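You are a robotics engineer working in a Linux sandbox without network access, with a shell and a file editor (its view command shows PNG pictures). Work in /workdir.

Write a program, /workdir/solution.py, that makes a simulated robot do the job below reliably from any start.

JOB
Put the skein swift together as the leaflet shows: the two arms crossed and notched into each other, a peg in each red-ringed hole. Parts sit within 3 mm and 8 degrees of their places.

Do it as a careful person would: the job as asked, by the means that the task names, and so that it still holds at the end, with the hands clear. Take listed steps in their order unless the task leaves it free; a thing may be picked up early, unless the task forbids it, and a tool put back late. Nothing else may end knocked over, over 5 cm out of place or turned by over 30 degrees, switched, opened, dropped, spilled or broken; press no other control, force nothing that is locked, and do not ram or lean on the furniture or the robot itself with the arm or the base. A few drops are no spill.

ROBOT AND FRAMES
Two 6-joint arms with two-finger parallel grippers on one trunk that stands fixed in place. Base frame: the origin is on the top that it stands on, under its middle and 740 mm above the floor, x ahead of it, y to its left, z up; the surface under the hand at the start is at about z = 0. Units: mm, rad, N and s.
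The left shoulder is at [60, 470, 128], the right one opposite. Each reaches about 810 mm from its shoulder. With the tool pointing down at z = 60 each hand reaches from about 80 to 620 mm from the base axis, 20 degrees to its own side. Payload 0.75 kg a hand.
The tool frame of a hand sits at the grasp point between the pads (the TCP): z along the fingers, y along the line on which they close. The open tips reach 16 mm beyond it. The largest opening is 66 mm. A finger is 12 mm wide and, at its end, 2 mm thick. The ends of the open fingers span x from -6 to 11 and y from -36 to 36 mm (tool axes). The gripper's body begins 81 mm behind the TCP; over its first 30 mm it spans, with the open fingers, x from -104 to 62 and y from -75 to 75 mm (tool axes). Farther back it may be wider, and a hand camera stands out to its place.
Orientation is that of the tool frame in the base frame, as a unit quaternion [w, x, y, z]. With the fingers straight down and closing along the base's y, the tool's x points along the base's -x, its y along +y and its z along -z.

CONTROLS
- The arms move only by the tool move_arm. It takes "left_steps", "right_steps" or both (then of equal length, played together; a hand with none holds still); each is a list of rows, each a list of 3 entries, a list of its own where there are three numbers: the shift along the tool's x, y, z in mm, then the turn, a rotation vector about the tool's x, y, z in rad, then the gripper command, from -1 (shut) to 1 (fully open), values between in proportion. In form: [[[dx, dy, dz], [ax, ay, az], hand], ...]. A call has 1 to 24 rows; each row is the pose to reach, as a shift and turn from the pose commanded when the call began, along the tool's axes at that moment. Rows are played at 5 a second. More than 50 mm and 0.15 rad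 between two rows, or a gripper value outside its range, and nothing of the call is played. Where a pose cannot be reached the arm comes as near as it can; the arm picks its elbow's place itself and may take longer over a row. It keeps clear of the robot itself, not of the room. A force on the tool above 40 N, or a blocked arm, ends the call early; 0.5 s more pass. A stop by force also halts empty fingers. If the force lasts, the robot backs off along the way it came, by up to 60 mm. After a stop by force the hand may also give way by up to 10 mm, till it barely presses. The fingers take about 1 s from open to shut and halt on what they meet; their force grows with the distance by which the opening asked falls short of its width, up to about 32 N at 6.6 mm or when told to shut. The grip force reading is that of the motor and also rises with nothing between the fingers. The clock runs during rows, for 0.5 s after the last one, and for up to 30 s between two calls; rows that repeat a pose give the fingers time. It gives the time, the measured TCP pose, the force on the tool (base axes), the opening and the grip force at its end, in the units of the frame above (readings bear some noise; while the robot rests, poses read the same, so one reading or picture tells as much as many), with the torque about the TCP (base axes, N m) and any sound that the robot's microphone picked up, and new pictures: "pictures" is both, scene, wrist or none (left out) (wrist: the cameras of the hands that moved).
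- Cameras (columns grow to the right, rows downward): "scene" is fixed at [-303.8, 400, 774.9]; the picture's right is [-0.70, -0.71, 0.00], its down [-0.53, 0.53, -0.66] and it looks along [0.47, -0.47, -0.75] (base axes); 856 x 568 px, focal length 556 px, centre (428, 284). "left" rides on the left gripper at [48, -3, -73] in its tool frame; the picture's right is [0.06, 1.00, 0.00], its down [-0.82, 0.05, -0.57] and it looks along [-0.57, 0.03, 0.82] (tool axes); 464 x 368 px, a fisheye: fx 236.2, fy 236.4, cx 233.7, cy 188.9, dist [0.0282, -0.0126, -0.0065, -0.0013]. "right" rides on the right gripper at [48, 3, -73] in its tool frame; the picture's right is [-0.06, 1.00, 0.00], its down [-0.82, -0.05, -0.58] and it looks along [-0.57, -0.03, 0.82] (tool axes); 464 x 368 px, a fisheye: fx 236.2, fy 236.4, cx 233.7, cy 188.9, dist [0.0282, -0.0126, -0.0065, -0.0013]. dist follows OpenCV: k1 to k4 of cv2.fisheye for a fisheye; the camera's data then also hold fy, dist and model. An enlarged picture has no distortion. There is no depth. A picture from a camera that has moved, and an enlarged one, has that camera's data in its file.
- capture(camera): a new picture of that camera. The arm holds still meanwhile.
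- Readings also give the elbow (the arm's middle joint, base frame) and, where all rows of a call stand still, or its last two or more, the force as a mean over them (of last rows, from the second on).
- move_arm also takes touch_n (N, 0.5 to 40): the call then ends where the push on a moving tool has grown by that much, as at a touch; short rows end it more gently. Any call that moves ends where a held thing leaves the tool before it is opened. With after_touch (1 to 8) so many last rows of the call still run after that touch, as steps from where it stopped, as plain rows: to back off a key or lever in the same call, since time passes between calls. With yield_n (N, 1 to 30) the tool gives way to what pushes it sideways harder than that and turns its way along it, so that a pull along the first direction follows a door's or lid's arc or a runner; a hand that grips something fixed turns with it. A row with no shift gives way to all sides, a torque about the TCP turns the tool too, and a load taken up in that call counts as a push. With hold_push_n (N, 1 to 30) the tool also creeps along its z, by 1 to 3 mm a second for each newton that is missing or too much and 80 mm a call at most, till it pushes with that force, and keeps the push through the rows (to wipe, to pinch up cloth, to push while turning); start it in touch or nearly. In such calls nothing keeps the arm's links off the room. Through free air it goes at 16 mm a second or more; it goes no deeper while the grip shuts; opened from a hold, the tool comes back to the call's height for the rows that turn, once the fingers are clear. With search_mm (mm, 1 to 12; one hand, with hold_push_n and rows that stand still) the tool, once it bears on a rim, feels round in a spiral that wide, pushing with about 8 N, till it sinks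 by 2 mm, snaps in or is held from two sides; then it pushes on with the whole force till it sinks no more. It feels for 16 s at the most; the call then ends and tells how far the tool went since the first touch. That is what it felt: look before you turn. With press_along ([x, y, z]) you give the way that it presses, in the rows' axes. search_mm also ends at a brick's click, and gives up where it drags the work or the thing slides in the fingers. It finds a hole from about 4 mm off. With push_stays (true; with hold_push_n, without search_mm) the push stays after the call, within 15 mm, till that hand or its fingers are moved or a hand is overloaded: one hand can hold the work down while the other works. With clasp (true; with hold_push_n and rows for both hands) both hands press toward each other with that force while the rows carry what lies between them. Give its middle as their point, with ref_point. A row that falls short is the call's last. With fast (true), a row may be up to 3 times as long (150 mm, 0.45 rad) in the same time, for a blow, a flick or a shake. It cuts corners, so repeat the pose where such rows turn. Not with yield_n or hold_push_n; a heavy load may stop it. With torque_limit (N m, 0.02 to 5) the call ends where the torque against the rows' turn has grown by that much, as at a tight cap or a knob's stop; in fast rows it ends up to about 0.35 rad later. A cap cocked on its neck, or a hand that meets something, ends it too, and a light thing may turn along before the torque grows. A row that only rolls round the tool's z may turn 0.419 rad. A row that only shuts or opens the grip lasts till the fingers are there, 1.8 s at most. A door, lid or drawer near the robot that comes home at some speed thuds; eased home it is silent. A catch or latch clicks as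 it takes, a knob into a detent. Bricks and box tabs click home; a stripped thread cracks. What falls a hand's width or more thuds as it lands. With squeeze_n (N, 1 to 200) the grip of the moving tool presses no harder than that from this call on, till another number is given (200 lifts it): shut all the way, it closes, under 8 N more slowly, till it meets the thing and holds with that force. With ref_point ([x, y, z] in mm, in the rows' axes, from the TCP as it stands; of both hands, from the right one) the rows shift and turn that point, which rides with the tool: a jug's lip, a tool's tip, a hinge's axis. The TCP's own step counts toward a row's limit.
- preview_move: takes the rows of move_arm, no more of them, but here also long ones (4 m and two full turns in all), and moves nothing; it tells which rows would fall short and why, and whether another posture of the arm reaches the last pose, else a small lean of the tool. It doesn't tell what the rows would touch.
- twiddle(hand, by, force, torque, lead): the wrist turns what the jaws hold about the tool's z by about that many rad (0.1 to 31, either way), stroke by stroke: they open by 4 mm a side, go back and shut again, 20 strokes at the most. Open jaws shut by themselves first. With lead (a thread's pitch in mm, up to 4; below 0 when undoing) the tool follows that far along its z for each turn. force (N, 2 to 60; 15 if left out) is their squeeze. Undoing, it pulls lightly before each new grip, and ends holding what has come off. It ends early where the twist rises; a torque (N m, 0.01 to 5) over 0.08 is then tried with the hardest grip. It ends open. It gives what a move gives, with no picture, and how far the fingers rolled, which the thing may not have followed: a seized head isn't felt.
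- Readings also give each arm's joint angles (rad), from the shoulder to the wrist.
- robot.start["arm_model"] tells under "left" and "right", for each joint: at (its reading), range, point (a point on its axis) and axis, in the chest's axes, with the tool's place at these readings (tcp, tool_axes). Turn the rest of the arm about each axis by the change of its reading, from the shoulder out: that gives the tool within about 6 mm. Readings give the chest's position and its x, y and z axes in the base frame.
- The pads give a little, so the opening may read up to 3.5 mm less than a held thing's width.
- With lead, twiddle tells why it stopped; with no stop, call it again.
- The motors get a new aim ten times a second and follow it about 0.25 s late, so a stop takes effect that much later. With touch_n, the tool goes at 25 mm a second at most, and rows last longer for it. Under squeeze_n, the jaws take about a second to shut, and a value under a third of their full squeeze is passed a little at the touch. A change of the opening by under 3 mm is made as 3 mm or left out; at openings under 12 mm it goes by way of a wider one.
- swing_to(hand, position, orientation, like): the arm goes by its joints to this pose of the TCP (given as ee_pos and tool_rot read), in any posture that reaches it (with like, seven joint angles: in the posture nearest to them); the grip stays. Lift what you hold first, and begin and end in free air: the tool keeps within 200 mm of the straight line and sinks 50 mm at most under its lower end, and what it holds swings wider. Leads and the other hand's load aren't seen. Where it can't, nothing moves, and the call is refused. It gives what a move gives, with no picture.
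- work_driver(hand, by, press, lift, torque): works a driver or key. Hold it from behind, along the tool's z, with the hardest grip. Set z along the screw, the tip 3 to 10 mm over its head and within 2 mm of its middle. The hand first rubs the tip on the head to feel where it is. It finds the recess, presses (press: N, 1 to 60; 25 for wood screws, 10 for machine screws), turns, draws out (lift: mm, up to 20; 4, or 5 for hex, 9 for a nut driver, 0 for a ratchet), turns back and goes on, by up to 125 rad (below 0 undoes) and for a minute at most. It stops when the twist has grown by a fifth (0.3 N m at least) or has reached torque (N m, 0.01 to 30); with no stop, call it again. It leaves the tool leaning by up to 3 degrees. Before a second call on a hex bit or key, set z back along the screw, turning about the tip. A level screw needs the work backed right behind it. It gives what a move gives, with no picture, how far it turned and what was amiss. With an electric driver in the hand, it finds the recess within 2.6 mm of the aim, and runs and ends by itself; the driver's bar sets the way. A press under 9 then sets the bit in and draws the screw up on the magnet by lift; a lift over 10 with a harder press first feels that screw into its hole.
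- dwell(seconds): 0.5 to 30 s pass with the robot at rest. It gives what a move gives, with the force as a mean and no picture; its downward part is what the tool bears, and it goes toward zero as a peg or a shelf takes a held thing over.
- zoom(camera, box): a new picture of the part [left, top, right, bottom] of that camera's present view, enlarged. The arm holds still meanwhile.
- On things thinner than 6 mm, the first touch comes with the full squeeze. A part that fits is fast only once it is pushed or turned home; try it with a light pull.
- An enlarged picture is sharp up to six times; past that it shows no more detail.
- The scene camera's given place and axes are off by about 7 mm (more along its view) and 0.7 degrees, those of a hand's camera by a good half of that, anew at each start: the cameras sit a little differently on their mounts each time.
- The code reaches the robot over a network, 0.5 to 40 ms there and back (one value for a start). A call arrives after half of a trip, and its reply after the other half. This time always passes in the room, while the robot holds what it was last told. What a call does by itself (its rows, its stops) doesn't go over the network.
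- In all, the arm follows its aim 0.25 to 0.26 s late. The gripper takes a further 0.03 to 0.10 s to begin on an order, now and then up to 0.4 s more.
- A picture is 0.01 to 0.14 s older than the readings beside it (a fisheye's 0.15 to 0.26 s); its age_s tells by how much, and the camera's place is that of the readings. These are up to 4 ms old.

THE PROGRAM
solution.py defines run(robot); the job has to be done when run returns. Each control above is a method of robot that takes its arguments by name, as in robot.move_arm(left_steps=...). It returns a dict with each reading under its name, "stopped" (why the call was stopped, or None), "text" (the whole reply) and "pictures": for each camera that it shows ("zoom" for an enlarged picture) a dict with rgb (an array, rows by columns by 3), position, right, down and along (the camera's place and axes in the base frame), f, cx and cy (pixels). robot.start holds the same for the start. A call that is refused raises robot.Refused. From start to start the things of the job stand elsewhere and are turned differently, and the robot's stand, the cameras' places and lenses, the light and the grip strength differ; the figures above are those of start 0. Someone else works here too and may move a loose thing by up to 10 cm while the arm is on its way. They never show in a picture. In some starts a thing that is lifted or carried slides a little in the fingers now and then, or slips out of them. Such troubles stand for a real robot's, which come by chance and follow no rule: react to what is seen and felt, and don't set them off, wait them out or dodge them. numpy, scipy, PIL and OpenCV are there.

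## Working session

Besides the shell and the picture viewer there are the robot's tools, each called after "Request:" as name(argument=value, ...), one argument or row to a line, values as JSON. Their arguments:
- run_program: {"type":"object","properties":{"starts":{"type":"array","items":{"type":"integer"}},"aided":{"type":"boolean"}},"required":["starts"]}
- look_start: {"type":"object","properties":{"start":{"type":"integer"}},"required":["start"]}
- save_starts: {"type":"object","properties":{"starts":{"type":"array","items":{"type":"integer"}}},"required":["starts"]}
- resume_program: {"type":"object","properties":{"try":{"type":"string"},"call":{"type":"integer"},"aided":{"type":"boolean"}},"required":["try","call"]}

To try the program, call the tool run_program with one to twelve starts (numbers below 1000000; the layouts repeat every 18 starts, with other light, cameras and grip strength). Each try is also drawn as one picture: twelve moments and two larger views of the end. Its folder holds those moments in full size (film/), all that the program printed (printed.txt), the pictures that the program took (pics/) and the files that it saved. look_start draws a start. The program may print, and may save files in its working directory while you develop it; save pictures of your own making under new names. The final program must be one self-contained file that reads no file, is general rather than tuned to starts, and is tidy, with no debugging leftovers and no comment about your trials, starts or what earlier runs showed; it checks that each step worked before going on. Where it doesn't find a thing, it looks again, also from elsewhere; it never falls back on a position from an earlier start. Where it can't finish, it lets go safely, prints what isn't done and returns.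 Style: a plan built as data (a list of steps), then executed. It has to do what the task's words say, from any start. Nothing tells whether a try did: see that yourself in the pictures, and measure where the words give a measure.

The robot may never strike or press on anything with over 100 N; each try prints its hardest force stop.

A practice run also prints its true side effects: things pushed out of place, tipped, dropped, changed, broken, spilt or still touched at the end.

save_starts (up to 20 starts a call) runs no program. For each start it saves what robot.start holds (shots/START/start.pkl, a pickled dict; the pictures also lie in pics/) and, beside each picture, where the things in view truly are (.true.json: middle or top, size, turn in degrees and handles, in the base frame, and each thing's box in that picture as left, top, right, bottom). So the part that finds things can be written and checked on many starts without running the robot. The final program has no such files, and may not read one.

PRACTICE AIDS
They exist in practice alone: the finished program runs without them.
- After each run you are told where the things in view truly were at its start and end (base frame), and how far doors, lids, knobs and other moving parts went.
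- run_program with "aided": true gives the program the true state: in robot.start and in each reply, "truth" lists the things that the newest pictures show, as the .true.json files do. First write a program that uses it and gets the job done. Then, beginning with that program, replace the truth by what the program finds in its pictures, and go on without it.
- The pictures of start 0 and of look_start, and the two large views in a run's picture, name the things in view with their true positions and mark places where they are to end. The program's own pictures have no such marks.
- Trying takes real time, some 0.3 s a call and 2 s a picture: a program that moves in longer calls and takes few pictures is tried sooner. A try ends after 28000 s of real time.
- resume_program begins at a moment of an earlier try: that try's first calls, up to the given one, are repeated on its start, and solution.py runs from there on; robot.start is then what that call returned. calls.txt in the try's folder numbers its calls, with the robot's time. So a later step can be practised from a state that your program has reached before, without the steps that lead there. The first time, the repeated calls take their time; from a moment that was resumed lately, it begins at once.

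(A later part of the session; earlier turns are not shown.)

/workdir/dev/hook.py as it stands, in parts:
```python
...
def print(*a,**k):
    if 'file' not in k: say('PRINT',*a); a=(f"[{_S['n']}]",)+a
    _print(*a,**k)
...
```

Request:
run_program(
  starts=[901233,48196,662213,13584,777775,250016,39993,586420,123461,700006,420012,91015],
)

```text
start 901233: the program ran to its end; ended at 423 s after 270 calls; force stops 0; side effects: none; picture: runs/043_start901233/film.png
truly, at the start (base frame, mm): swift foot middle [171.0, 12.0, 38.0], turned -82.0 degrees; dark arm middle [145.0, 240.0, 10.0], turned 9.0 degrees; pale arm middle [183.0, 352.0, 10.0], turned 6.0 degrees; swift peg middle [185.0, -272.0, 54.0], turned -92.0 degrees; swift peg middle [255.0, -274.0, 54.0], turned -92.0 degrees; swift peg middle [183.0, -332.0, 54.0], turned -92.0 degrees; swift peg middle [253.0, -334.0, 54.0], turned -92.0 degrees; swift leaflet middle [456.0, -4.0, 133.0], turned -96.0 degrees; peg block middle [219.0, -303.0, 12.0], turned -92.0 degrees
truly, at the end (base frame, mm): swift foot middle [171.0, 12.0, 38.0], turned -82.0 degrees; dark arm middle [171.0, 12.0, 52.0], turned 34.0 degrees; pale arm middle [171.0, 12.0, 52.0], turned -56.0 degrees; swift peg middle [107.0, 108.0, 91.0], turned -65.0 degrees; swift peg middle [234.0, -83.0, 92.0], turned -87.0 degrees; swift peg middle [267.0, 76.0, 92.0], turned 47.0 degrees; swift peg middle [75.0, -52.0, 92.0], turned -29.0 degrees; peg block middle [219.0, -303.0, 12.0], turned -92.0 degrees
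put the dark arm on the foot's pin: stopped in row 9 (left hand): the held thing left the tool; the commanded pose is now the measured one
The swift is put together.

start 48196: the program ran to its end; ended at 495 s after 321 calls; force stops 0; side effects: none; picture: runs/043_start48196/film.png
truly, at the start (base frame, mm): swift foot middle [155.0, -14.0, 38.0], turned -104.0 degrees; dark arm middle [135.0, 230.0, 10.0], turned 15.0 degrees; pale arm middle [198.0, 328.0, 10.0], turned 4.0 degrees; swift peg middle [-3.0, -140.0, 54.0], turned -101.0 degrees; swift peg middle [65.0, -153.0, 54.0], turned -101.0 degrees; swift peg middle [-15.0, -199.0, 54.0], turned -101.0 degrees; swift peg middle [54.0, -212.0, 54.0], turned -101.0 degrees; swift leaflet middle [424.0, 3.0, 133.0], turned -94.0 degrees; peg block middle [25.0, -176.0, 12.0], turned -101.0 degrees
truly, at the end (base frame, mm): swift foot middle [154.0, -13.0, 38.0], turned -104.0 degrees; dark arm middle [155.0, -12.0, 52.0], turned -142.0 degrees; pale arm middle [155.0, -12.0, 52.0], turned -53.0 degrees; swift peg middle [85.0, 80.0, 91.0], turned -72.0 degrees; swift peg middle [246.0, 58.0, 92.0], turned -128.0 degrees; swift peg middle [224.0, -104.0, 92.0], turned -145.0 degrees; swift peg middle [64.0, -83.0, 92.0], turned -98.0 degrees
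put the dark arm on the foot's pin: the dark arm and the foot cannot both be seen
The swift is put together.

start 662213: the program ran to its end; ended at 419 s after 259 calls; force stops 0; side effects: none; picture: runs/043_start662213/film.png
truly, at the start (base frame, mm): swift foot middle [188.0, -63.0, 38.0], turned -56.0 degrees; dark arm middle [107.0, 163.0, 10.0], turned 1.0 degrees; pale arm middle [116.0, 306.0, 10.0], turned -10.0 degrees; swift peg middle [165.0, -230.0, 54.0], turned -77.0 degrees; swift peg middle [233.0, -214.0, 54.0], turned -77.0 degrees; swift peg middle [179.0, -289.0, 54.0], turned -77.0 degrees; swift peg middle [247.0, -273.0, 54.0], turned -77.0 degrees; swift leaflet middle [477.0, -64.0, 133.0], turned -95.0 degrees; peg block middle [206.0, -251.0, 12.0], turned -77.0 degrees
truly, at the end (base frame, mm): swift foot middle [188.0, -63.0, 38.0], turned -56.0 degrees; dark arm middle [188.0, -64.0, 52.0], turned 130.0 degrees; pale arm middle [188.0, -64.0, 52.0], turned 40.0 degrees; swift peg middle [114.0, 24.0, 92.0], turned -49.0 degrees; swift peg middle [262.0, -151.0, 92.0], turned -80.0 degrees; swift peg middle [275.0, 11.0, 92.0], turned -17.0 degrees; swift peg middle [100.0, -138.0, 91.0], turned -35.0 degrees; peg block middle [207.0, -251.0, 12.0], turned -77.0 degrees
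The swift is put together.

start 13584: the program ran to its end; ended at 391 s after 244 calls; force stops 0; side effects: none; picture: runs/043_start13584/film.png
truly, at the start (base frame, mm): swift foot middle [171.0, -47.0, 38.0], turned -64.0 degrees; dark arm middle [155.0, 156.0, 10.0], turned 19.0 degrees; pale arm middle [161.0, 309.0, 10.0], turned -3.0 degrees; swift peg middle [148.0, -216.0, 54.0], turned -97.0 degrees; swift peg middle [217.0, -225.0, 54.0], turned -97.0 degrees; swift peg middle [140.0, -276.0, 54.0], turned -97.0 degrees; swift peg middle [209.0, -285.0, 54.0], turned -97.0 degrees; swift leaflet middle [447.0, -155.0, 133.0], turned -85.0 degrees; peg block middle [178.0, -251.0, 12.0], turned -97.0 degrees
truly, at the end (base frame, mm): swift foot middle [171.0, -47.0, 38.0], turned -64.0 degrees; dark arm middle [171.0, -47.0, 52.0], turned -149.0 degrees; pale arm middle [171.0, -47.0, 52.0], turned 120.0 degrees; swift peg middle [229.0, -146.0, 92.0], turned -105.0 degrees; swift peg middle [72.0, -107.0, 92.0], turned -58.0 degrees; swift peg middle [113.0, 53.0, 91.0], turned -13.0 degrees; swift peg middle [269.0, 12.0, 92.0], turned -87.0 degrees; swift leaflet middle [447.0, -155.0, 133.0], turned -85.0 degrees; peg block middle [178.0, -251.0, 12.0], turned -97.0 degrees
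The swift is put together.

start 777775: the program ran to its end; ended at 417 s after 265 calls; force stops 0; side effects: none; picture: runs/043_start777775/film.png
truly, at the start (base frame, mm): swift foot middle [413.0, 12.0, 38.0], turned 65.0 degrees; dark arm middle [320.0, -216.0, 10.0], turned 177.0 degrees; pale arm middle [381.0, -354.0, 10.0], turned 161.0 degrees; swift peg middle [474.0, 168.0, 54.0], turned 94.0 degrees; swift peg middle [405.0, 163.0, 54.0], turned 94.0 degrees; swift peg middle [471.0, 227.0, 54.0], turned 94.0 degrees; swift peg middle [401.0, 223.0, 54.0], turned 94.0 degrees; swift leaflet middle [184.0, 86.0, 133.0], turned 91.0 degrees; peg block middle [438.0, 195.0, 12.0], turned 94.0 degrees
truly, at the end (base frame, mm): swift foot middle [413.0, 12.0, 38.0], turned 65.0 degrees; dark arm middle [413.0, 12.0, 52.0], turned 131.0 degrees; pale arm middle [413.0, 12.0, 52.0], turned 42.0 degrees; swift peg middle [490.0, -74.0, 92.0], turned 162.0 degrees; swift peg middle [328.0, -64.0, 92.0], turned 72.0 degrees; swift peg middle [337.0, 98.0, 92.0], turned 71.0 degrees; swift peg middle [500.0, 89.0, 91.0], turned 102.0 degrees
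The swift is put together.

start 250016: the program ran to its end; ended at 418 s after 266 calls; force stops 0; side effects: none; picture: runs/043_start250016/film.png
truly, at the start (base frame, mm): swift foot middle [184.0, 53.0, 38.0], turned -93.0 degrees; dark arm middle [246.0, 256.0, 10.0], turned -4.0 degrees; pale arm middle [126.0, 329.0, 10.0], turned 4.0 degrees; swift peg middle [147.0, -246.0, 54.0], turned -73.0 degrees; swift peg middle [214.0, -226.0, 54.0], turned -73.0 degrees; swift peg middle [164.0, -304.0, 54.0], turned -73.0 degrees; swift peg middle [231.0, -284.0, 54.0], turned -73.0 degrees; swift leaflet middle [434.0, -76.0, 133.0], turned -87.0 degrees; peg block middle [189.0, -265.0, 12.0], turned -73.0 degrees
truly, at the end (base frame, mm): swift foot middle [184.0, 53.0, 38.0], turned -93.0 degrees; dark arm middle [184.0, 54.0, 52.0], turned -46.0 degrees; pale arm middle [184.0, 54.0, 52.0], turned 44.0 degrees; swift peg middle [104.0, 136.0, 92.0], turned 76.0 degrees; swift peg middle [264.0, -29.0, 92.0], turned -76.0 degrees; swift peg middle [267.0, 134.0, 91.0], turned -180.0 degrees; swift peg middle [102.0, -26.0, 92.0], turned -33.0 degrees; peg block middle [189.0, -264.0, 12.0], turned -73.0 degrees
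The swift is put together.

start 39993: the program ran to its end; ended at 427 s after 280 calls; force stops 0; side effects: none; picture: runs/043_start39993/film.png
truly, at the start (base frame, mm): swift foot middle [165.0, -53.0, 38.0], turned -126.0 degrees; dark arm middle [200.0, 180.0, 10.0], turned 1.0 degrees; pale arm middle [261.0, 265.0, 10.0], turned -13.0 degrees; swift peg middle [219.0, -328.0, 54.0], turned -90.0 degrees; swift peg middle [289.0, -328.0, 54.0], turned -90.0 degrees; swift peg middle [219.0, -388.0, 54.0], turned -90.0 degrees; swift peg middle [289.0, -388.0, 54.0], turned -90.0 degrees; swift leaflet middle [512.0, -157.0, 133.0], turned -94.0 degrees; peg block middle [254.0, -358.0, 12.0], turned -90.0 degrees
truly, at the end (base frame, mm): swift foot middle [165.0, -53.0, 38.0], turned -126.0 degrees; dark arm middle [165.0, -53.0, 52.0], turned 124.0 degrees; pale arm middle [165.0, -53.0, 52.0], turned 34.0 degrees; swift peg middle [260.0, 11.0, 92.0], turned -101.0 degrees; swift peg middle [69.0, -118.0, 91.0], turned -25.0 degrees; swift peg middle [101.0, 42.0, 92.0], turned 109.0 degrees; swift peg middle [229.0, -148.0, 92.0], turned -42.0 degrees; peg block middle [254.0, -358.0, 12.0], turned -90.0 degrees
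The swift is put together.

start 586420: the program ran to its end; ended at 391 s after 254 calls; force stops 0; side effects: none; picture: runs/043_start586420/film.png
truly, at the start (base frame, mm): swift foot middle [186.0, -46.0, 38.0], turned 61.0 degrees; dark arm middle [87.0, -194.0, 10.0], turned 179.0 degrees; pale arm middle [74.0, -308.0, 10.0], turned -165.0 degrees; swift peg middle [203.0, 209.0, 54.0], turned 73.0 degrees; swift peg middle [136.0, 230.0, 54.0], turned 73.0 degrees; swift peg middle [221.0, 267.0, 54.0], turned 73.0 degrees; swift peg middle [154.0, 287.0, 54.0], turned 73.0 degrees; peg block middle [178.0, 248.0, 12.0], turned 73.0 degrees
truly, at the end (base frame, mm): swift foot middle [186.0, -46.0, 38.0], turned 61.0 degrees; dark arm middle [186.0, -45.0, 52.0], turned -145.0 degrees; pale arm middle [186.0, -46.0, 52.0], turned 125.0 degrees; swift peg middle [280.0, 20.0, 92.0], turned 83.0 degrees; swift peg middle [91.0, -111.0, 92.0], turned 68.0 degrees; swift peg middle [119.0, 49.0, 91.0], turned 40.0 degrees; swift peg middle [252.0, -140.0, 92.0], turned -55.0 degrees; peg block middle [179.0, 248.0, 12.0], turned 74.0 degrees
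The swift is put together.

start 123461: the program ran to its end; ended at 456 s after 290 calls; force stops 0; side effects: none; picture: runs/043_start123461/film.png
truly, at the start (base frame, mm): swift foot middle [434.0, 39.0, 38.0], turned 114.0 degrees; dark arm middle [441.0, -215.0, 10.0], turned -162.0 degrees; pale arm middle [424.0, -327.0, 10.0], turned -174.0 degrees; swift peg middle [432.0, 205.0, 54.0], turned 97.0 degrees; swift peg middle [362.0, 197.0, 54.0], turned 97.0 degrees; swift peg middle [425.0, 265.0, 54.0], turned 97.0 degrees; swift peg middle [355.0, 257.0, 54.0], turned 97.0 degrees; peg block middle [394.0, 231.0, 12.0], turned 97.0 degrees; swift leaflet middle [185.0, 91.0, 133.0], turned 83.0 degrees
truly, at the end (base frame, mm): swift foot middle [435.0, 39.0, 38.0], turned 114.0 degrees; dark arm middle [435.0, 40.0, 52.0], turned -10.0 degrees; pale arm middle [435.0, 40.0, 52.0], turned 80.0 degrees; swift peg middle [548.0, 19.0, 92.0], turned 83.0 degrees; swift peg middle [456.0, 153.0, 91.0], turned 96.0 degrees; swift peg middle [414.0, -73.0, 92.0], turned 169.0 degrees; swift peg middle [322.0, 60.0, 92.0], turned 79.0 degrees; peg block middle [395.0, 231.0, 12.0], turned 96.0 degrees
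put the dark arm on the foot's pin: the dark arm is not where it was
put the dark arm on the foot's pin: the dark arm is not where it was
get clear: the right arm cannot get there
The swift is put together.

start 700006: the program ran to its end; ended at 389 s after 250 calls; force stops 0; side effects: none; picture: runs/043_start700006/film.png
truly, at the start (base frame, mm): swift foot middle [182.0, -70.0, 38.0], turned -53.0 degrees; dark arm middle [129.0, 178.0, 10.0], turned 12.0 degrees; pale arm middle [147.0, 309.0, 10.0], turned 13.0 degrees; swift peg middle [155.0, -254.0, 54.0], turned -72.0 degrees; swift peg middle [221.0, -232.0, 54.0], turned -72.0 degrees; swift peg middle [174.0, -311.0, 54.0], turned -72.0 degrees; swift peg middle [240.0, -289.0, 54.0], turned -72.0 degrees; swift leaflet middle [527.0, -58.0, 133.0], turned -89.0 degrees; peg block middle [197.0, -272.0, 12.0], turned -72.0 degrees
truly, at the end (base frame, mm): swift foot middle [182.0, -70.0, 38.0], turned -53.0 degrees; dark arm middle [182.0, -70.0, 52.0], turned 125.0 degrees; pale arm middle [183.0, -70.0, 52.0], turned 35.0 degrees; swift peg middle [277.0, -5.0, 91.0], turned -83.0 degrees; swift peg middle [88.0, -136.0, 92.0], turned -42.0 degrees; swift peg middle [117.0, 24.0, 92.0], turned 35.0 degrees; swift peg middle [248.0, -165.0, 92.0], turned -56.0 degrees; peg block middle [198.0, -272.0, 12.0], turned -72.0 degrees
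The swift is put together.

start 420012: the program ran to its end; ended at 345 s after 222 calls; force stops 0; side effects: none; picture: runs/043_start420012/film.png
truly, at the start (base frame, mm): swift foot middle [199.0, -78.0, 38.0], turned -97.0 degrees; dark arm middle [116.0, 156.0, 10.0], turned 0.0 degrees; pale arm middle [122.0, 259.0, 10.0], turned 9.0 degrees; swift peg middle [197.0, -217.0, 54.0], turned -93.0 degrees; swift peg middle [267.0, -220.0, 54.0], turned -93.0 degrees; swift peg middle [194.0, -277.0, 54.0], turned -93.0 degrees; swift peg middle [264.0, -280.0, 54.0], turned -93.0 degrees; swift leaflet middle [476.0, 14.0, 133.0], turned -72.0 degrees; peg block middle [230.0, -248.0, 12.0], turned -93.0 degrees
truly, at the end (base frame, mm): swift foot middle [199.0, -78.0, 38.0], turned -97.0 degrees; dark arm middle [199.0, -77.0, 52.0], turned 136.0 degrees; pale arm middle [199.0, -77.0, 52.0], turned 47.0 degrees; swift peg middle [282.0, -156.0, 92.0], turned -89.0 degrees; swift peg middle [116.0, 2.0, 92.0], turned -58.0 degrees; swift peg middle [279.0, 6.0, 91.0], turned -89.0 degrees; swift peg middle [120.0, -160.0, 92.0], turned -58.0 degrees; peg block middle [230.0, -248.0, 12.0], turned -93.0 degrees
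The swift is put together.

start 91015: the program ran to its end; ended at 397 s after 246 calls; force stops 0; side effects: none; picture: runs/043_start91015/film.png
truly, at the start (base frame, mm): swift foot middle [166.0, 1.0, 38.0], turned -76.0 degrees; dark arm middle [250.0, 260.0, 10.0], turned -6.0 degrees; pale arm middle [256.0, 345.0, 10.0], turned -3.0 degrees; swift peg middle [175.0, -174.0, 54.0], turned -68.0 degrees; swift peg middle [240.0, -147.0, 54.0], turned -68.0 degrees; swift peg middle [198.0, -229.0, 54.0], turned -68.0 degrees; swift peg middle [262.0, -203.0, 54.0], turned -68.0 degrees; swift leaflet middle [461.0, -48.0, 133.0], turned -80.0 degrees; peg block middle [219.0, -188.0, 12.0], turned -68.0 degrees
truly, at the end (base frame, mm): swift foot middle [127.0, 61.0, 38.0], turned -74.0 degrees; dark arm middle [127.0, 61.0, 52.0], turned -16.0 degrees; pale arm middle [127.0, 60.0, 52.0], turned -106.0 degrees; swift peg middle [159.0, 170.0, 92.0], turned -75.0 degrees; swift peg middle [237.0, 29.0, 92.0], turned -48.0 degrees; swift peg middle [16.0, 93.0, 92.0], turned 41.0 degrees; swift peg middle [94.0, -50.0, 91.0], turned -33.0 degrees
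The swift is put together.
```

```bash
cd /workdir && python3 - <<'EOF'
import numpy as np
D={901233:((171,12),(171,12,34),(171,12,-56),[(107,108),(234,-83),(267,76),(75,-52)]),
48196:((154,-13),(155,-12,-142),(155,-12,-53),[(85,80),(246,58),(224,-104),(64,-83)]),
662213:((188,-63),(188,-64,130),(188,-64,40),[(114,24),(262,-151),(275,11),(100,-138)]),
13584:((171,-47),(171,-47,-149),(171,-47,120),[(229,-146),(72,-107),(113,53),(269,12)]),
777775:((413,12),(413,12,131),(413,12,42),[(490,-74),(328,-64),(337,98),(500,89)]),
250016:((184,53),(184,54,-46),(184,54,44),[(104,136),(264,-29),(267,134),(102,-26)]),
39993:((165,-53),(165,-53,124),(165,-53,34),[(260,11),(69,-118),(101,42),(229,-148)]),
586420:((186,-46),(186,-45,-145),(186,-46,125),[(280,20),(91,-111),(119,49),(252,-140)]),
123461:((435,39),(435,40,-10),(435,40,80),[(548,19),(456,153),(414,-73),(322,60)]),
700006:((182,-70),(182,-70,125),(183,-70,35),[(277,-5),(88,-136),(117,24),(248,-165)]),
420012:((199,-78),(199,-77,136),(199,-77,47),[(282,-156),(116,2),(279,6),(120,-160)]),
91015:((127,61),(127,61,-16),(127,60,-106),[(159,170),(237,29),(16,93),(94,-50)])}
for s,(f,d,p,pegs) in D.items():
    holes=np.array([np.array(a[:2])+k*115*np.array([np.cos(np.radians(a[2])),np.sin(np.radians(a[2]))]) for a in (d,p) for k in (1,-1)])
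    e=np.linalg.norm(np.array(pegs)[:,None]-holes,axis=-1)
    print(s,'arms off foot',round(max(np.hypot(*np.subtract(a[:2],f)) for a in (d,p)),1),'square err',abs((d[2]-p[2])%180-90),'worst peg',e.min(1).max().round(1),'holes filled',len(set(e.argmin(1))))
EOF
md5sum solution.py; ls runs/043_start91015 runs/043_start91015/film | tr '\n' ' '
```

```text
901233 arms off foot 0.0 square err 0 worst peg 1.4 holes filled 4
48196 arms off foot 1.4 square err 1 worst peg 0.9 holes filled 4
662213 arms off foot 1.0 square err 0 worst peg 1.5 holes filled 4
13584 arms off foot 0.0 square err 1 worst peg 0.9 holes filled 4
777775 arms off foot 0.0 square err 1 worst peg 1.7 holes filled 4
250016 arms off foot 1.0 square err 0 worst peg 0.7 holes filled 4
39993 arms off foot 0.0 square err 0 worst peg 1.0 holes filled 4
586420 arms off foot 1.0 square err 0 worst peg 1.3 holes filled 4
123461 arms off foot 1.0 square err 0 worst peg 1.1 holes filled 4
700006 arms off foot 1.0 square err 0 worst peg 1.0 holes filled 4
420012 arms off foot 1.0 square err 1 worst peg 1.9 holes filled 4
91015 arms off foot 1.0 square err 0 worst peg 1.4 holes filled 4
3b534bf630cab702551d314fc823e831  solution.py
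runs/043_start91015: calls.txt film film.png pics printed.txt solution.py  runs/043_start91015/film: 00_0s.png 01_18s.png 02_43s.png 03_66s.png 04_91s.png 05_113s.png 06_144s.png 07_175s.png 08_227s.png 09_268s.png 10_335s.png 11_397s.png 
```

View /workdir/runs/043_start91015/film.png

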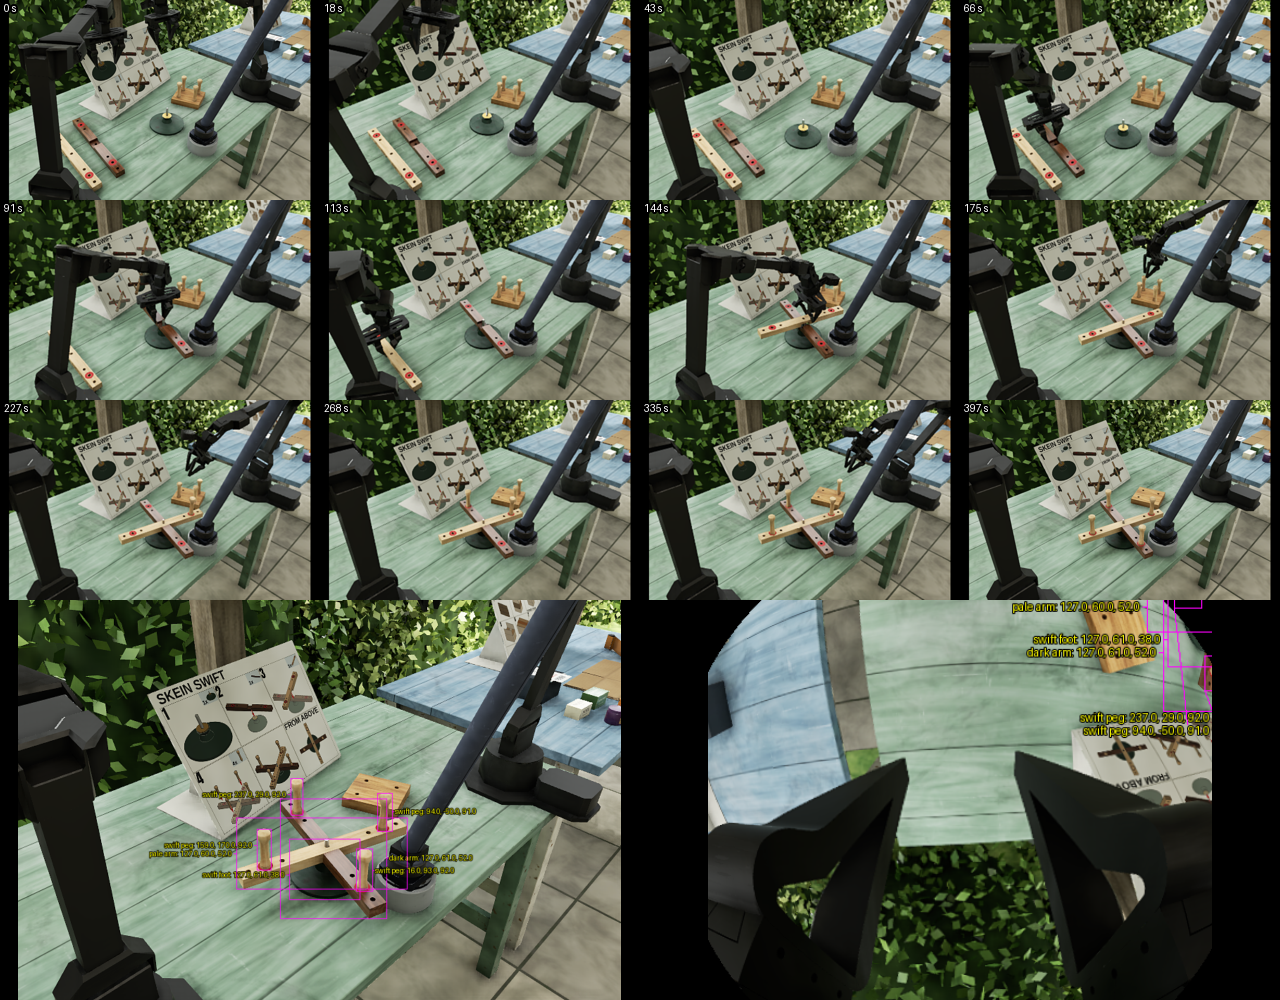

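```bash
cd /workdir && python3 - <<'EOF'
import glob,cv2,numpy as np
ims=[]
for d in sorted(glob.glob('runs/043_start*')):
    im=cv2.resize(cv2.imread(sorted(glob.glob(d+'/film/*.png'))[-1]),(480,318),interpolation=cv2.INTER_AREA)
    cv2.putText(im,d.split('start')[1],(4,18),0,0.6,(0,255,255),2); ims.append(im)
cv2.imwrite('v/end.png',np.vstack([np.hstack(ims[i:i+3]) for i in range(0,12,3)]))
EOF
cmp solution.py runs/043_start91015/solution.py && echo same file; grep -nE "open\(|pickle|truth|imwrite|runs/|TODO|debug" solution.py; tail -42 solution.py | head -14
```

```text
same file

# ---------------------------------------------------------------- the plan

Step = namedtuple("Step", "what do done tries")


def make_plan(job):
    """The steps in the leaflet's order, each with its action, the test of whether it is done, and how often it may be tried."""
    def filling(what, seats, count):
        return Step(what, partial(job.fill, seats), lambda: sum(bool(seat.part) for seat in seats) >= count, 12)

    return [Step("find the parts", job.survey, lambda: job.surveyed, 3),
            filling("put the dark arm on the foot's pin", [job.on_pin], 1),
            filling("notch the pale arm into the dark one", [job.across], 1),
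```

View /workdir/v/end.png

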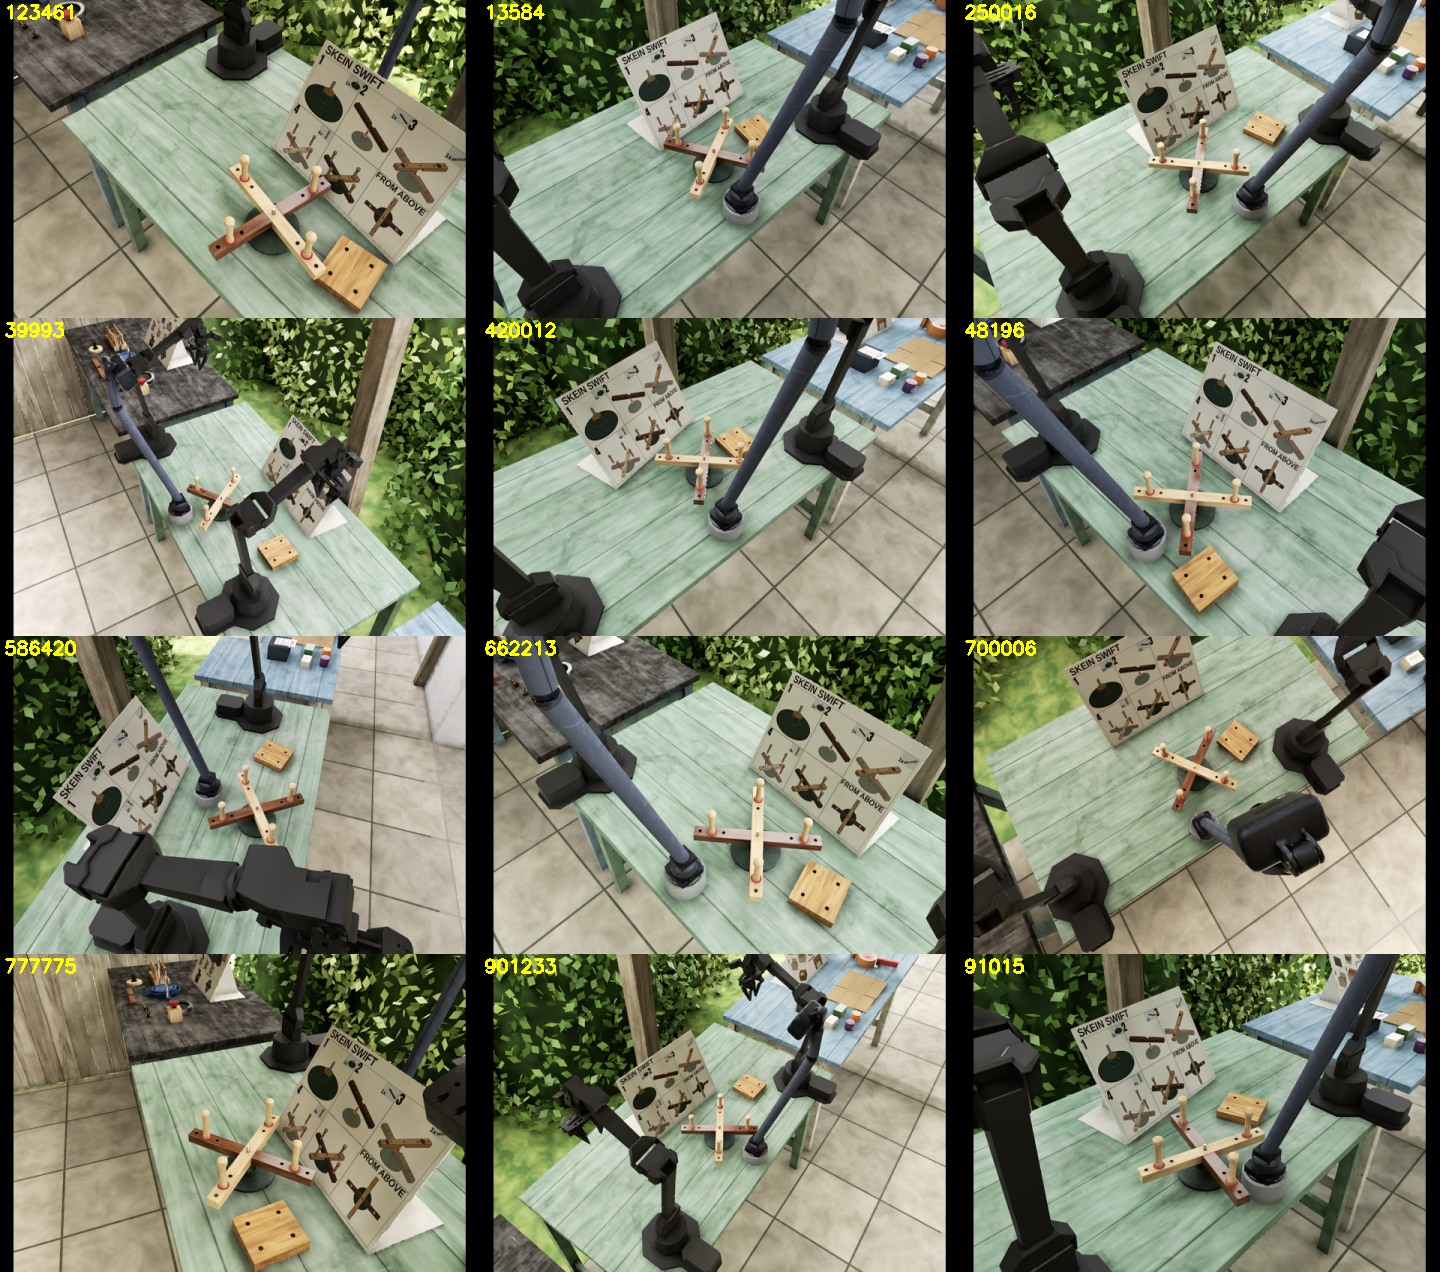

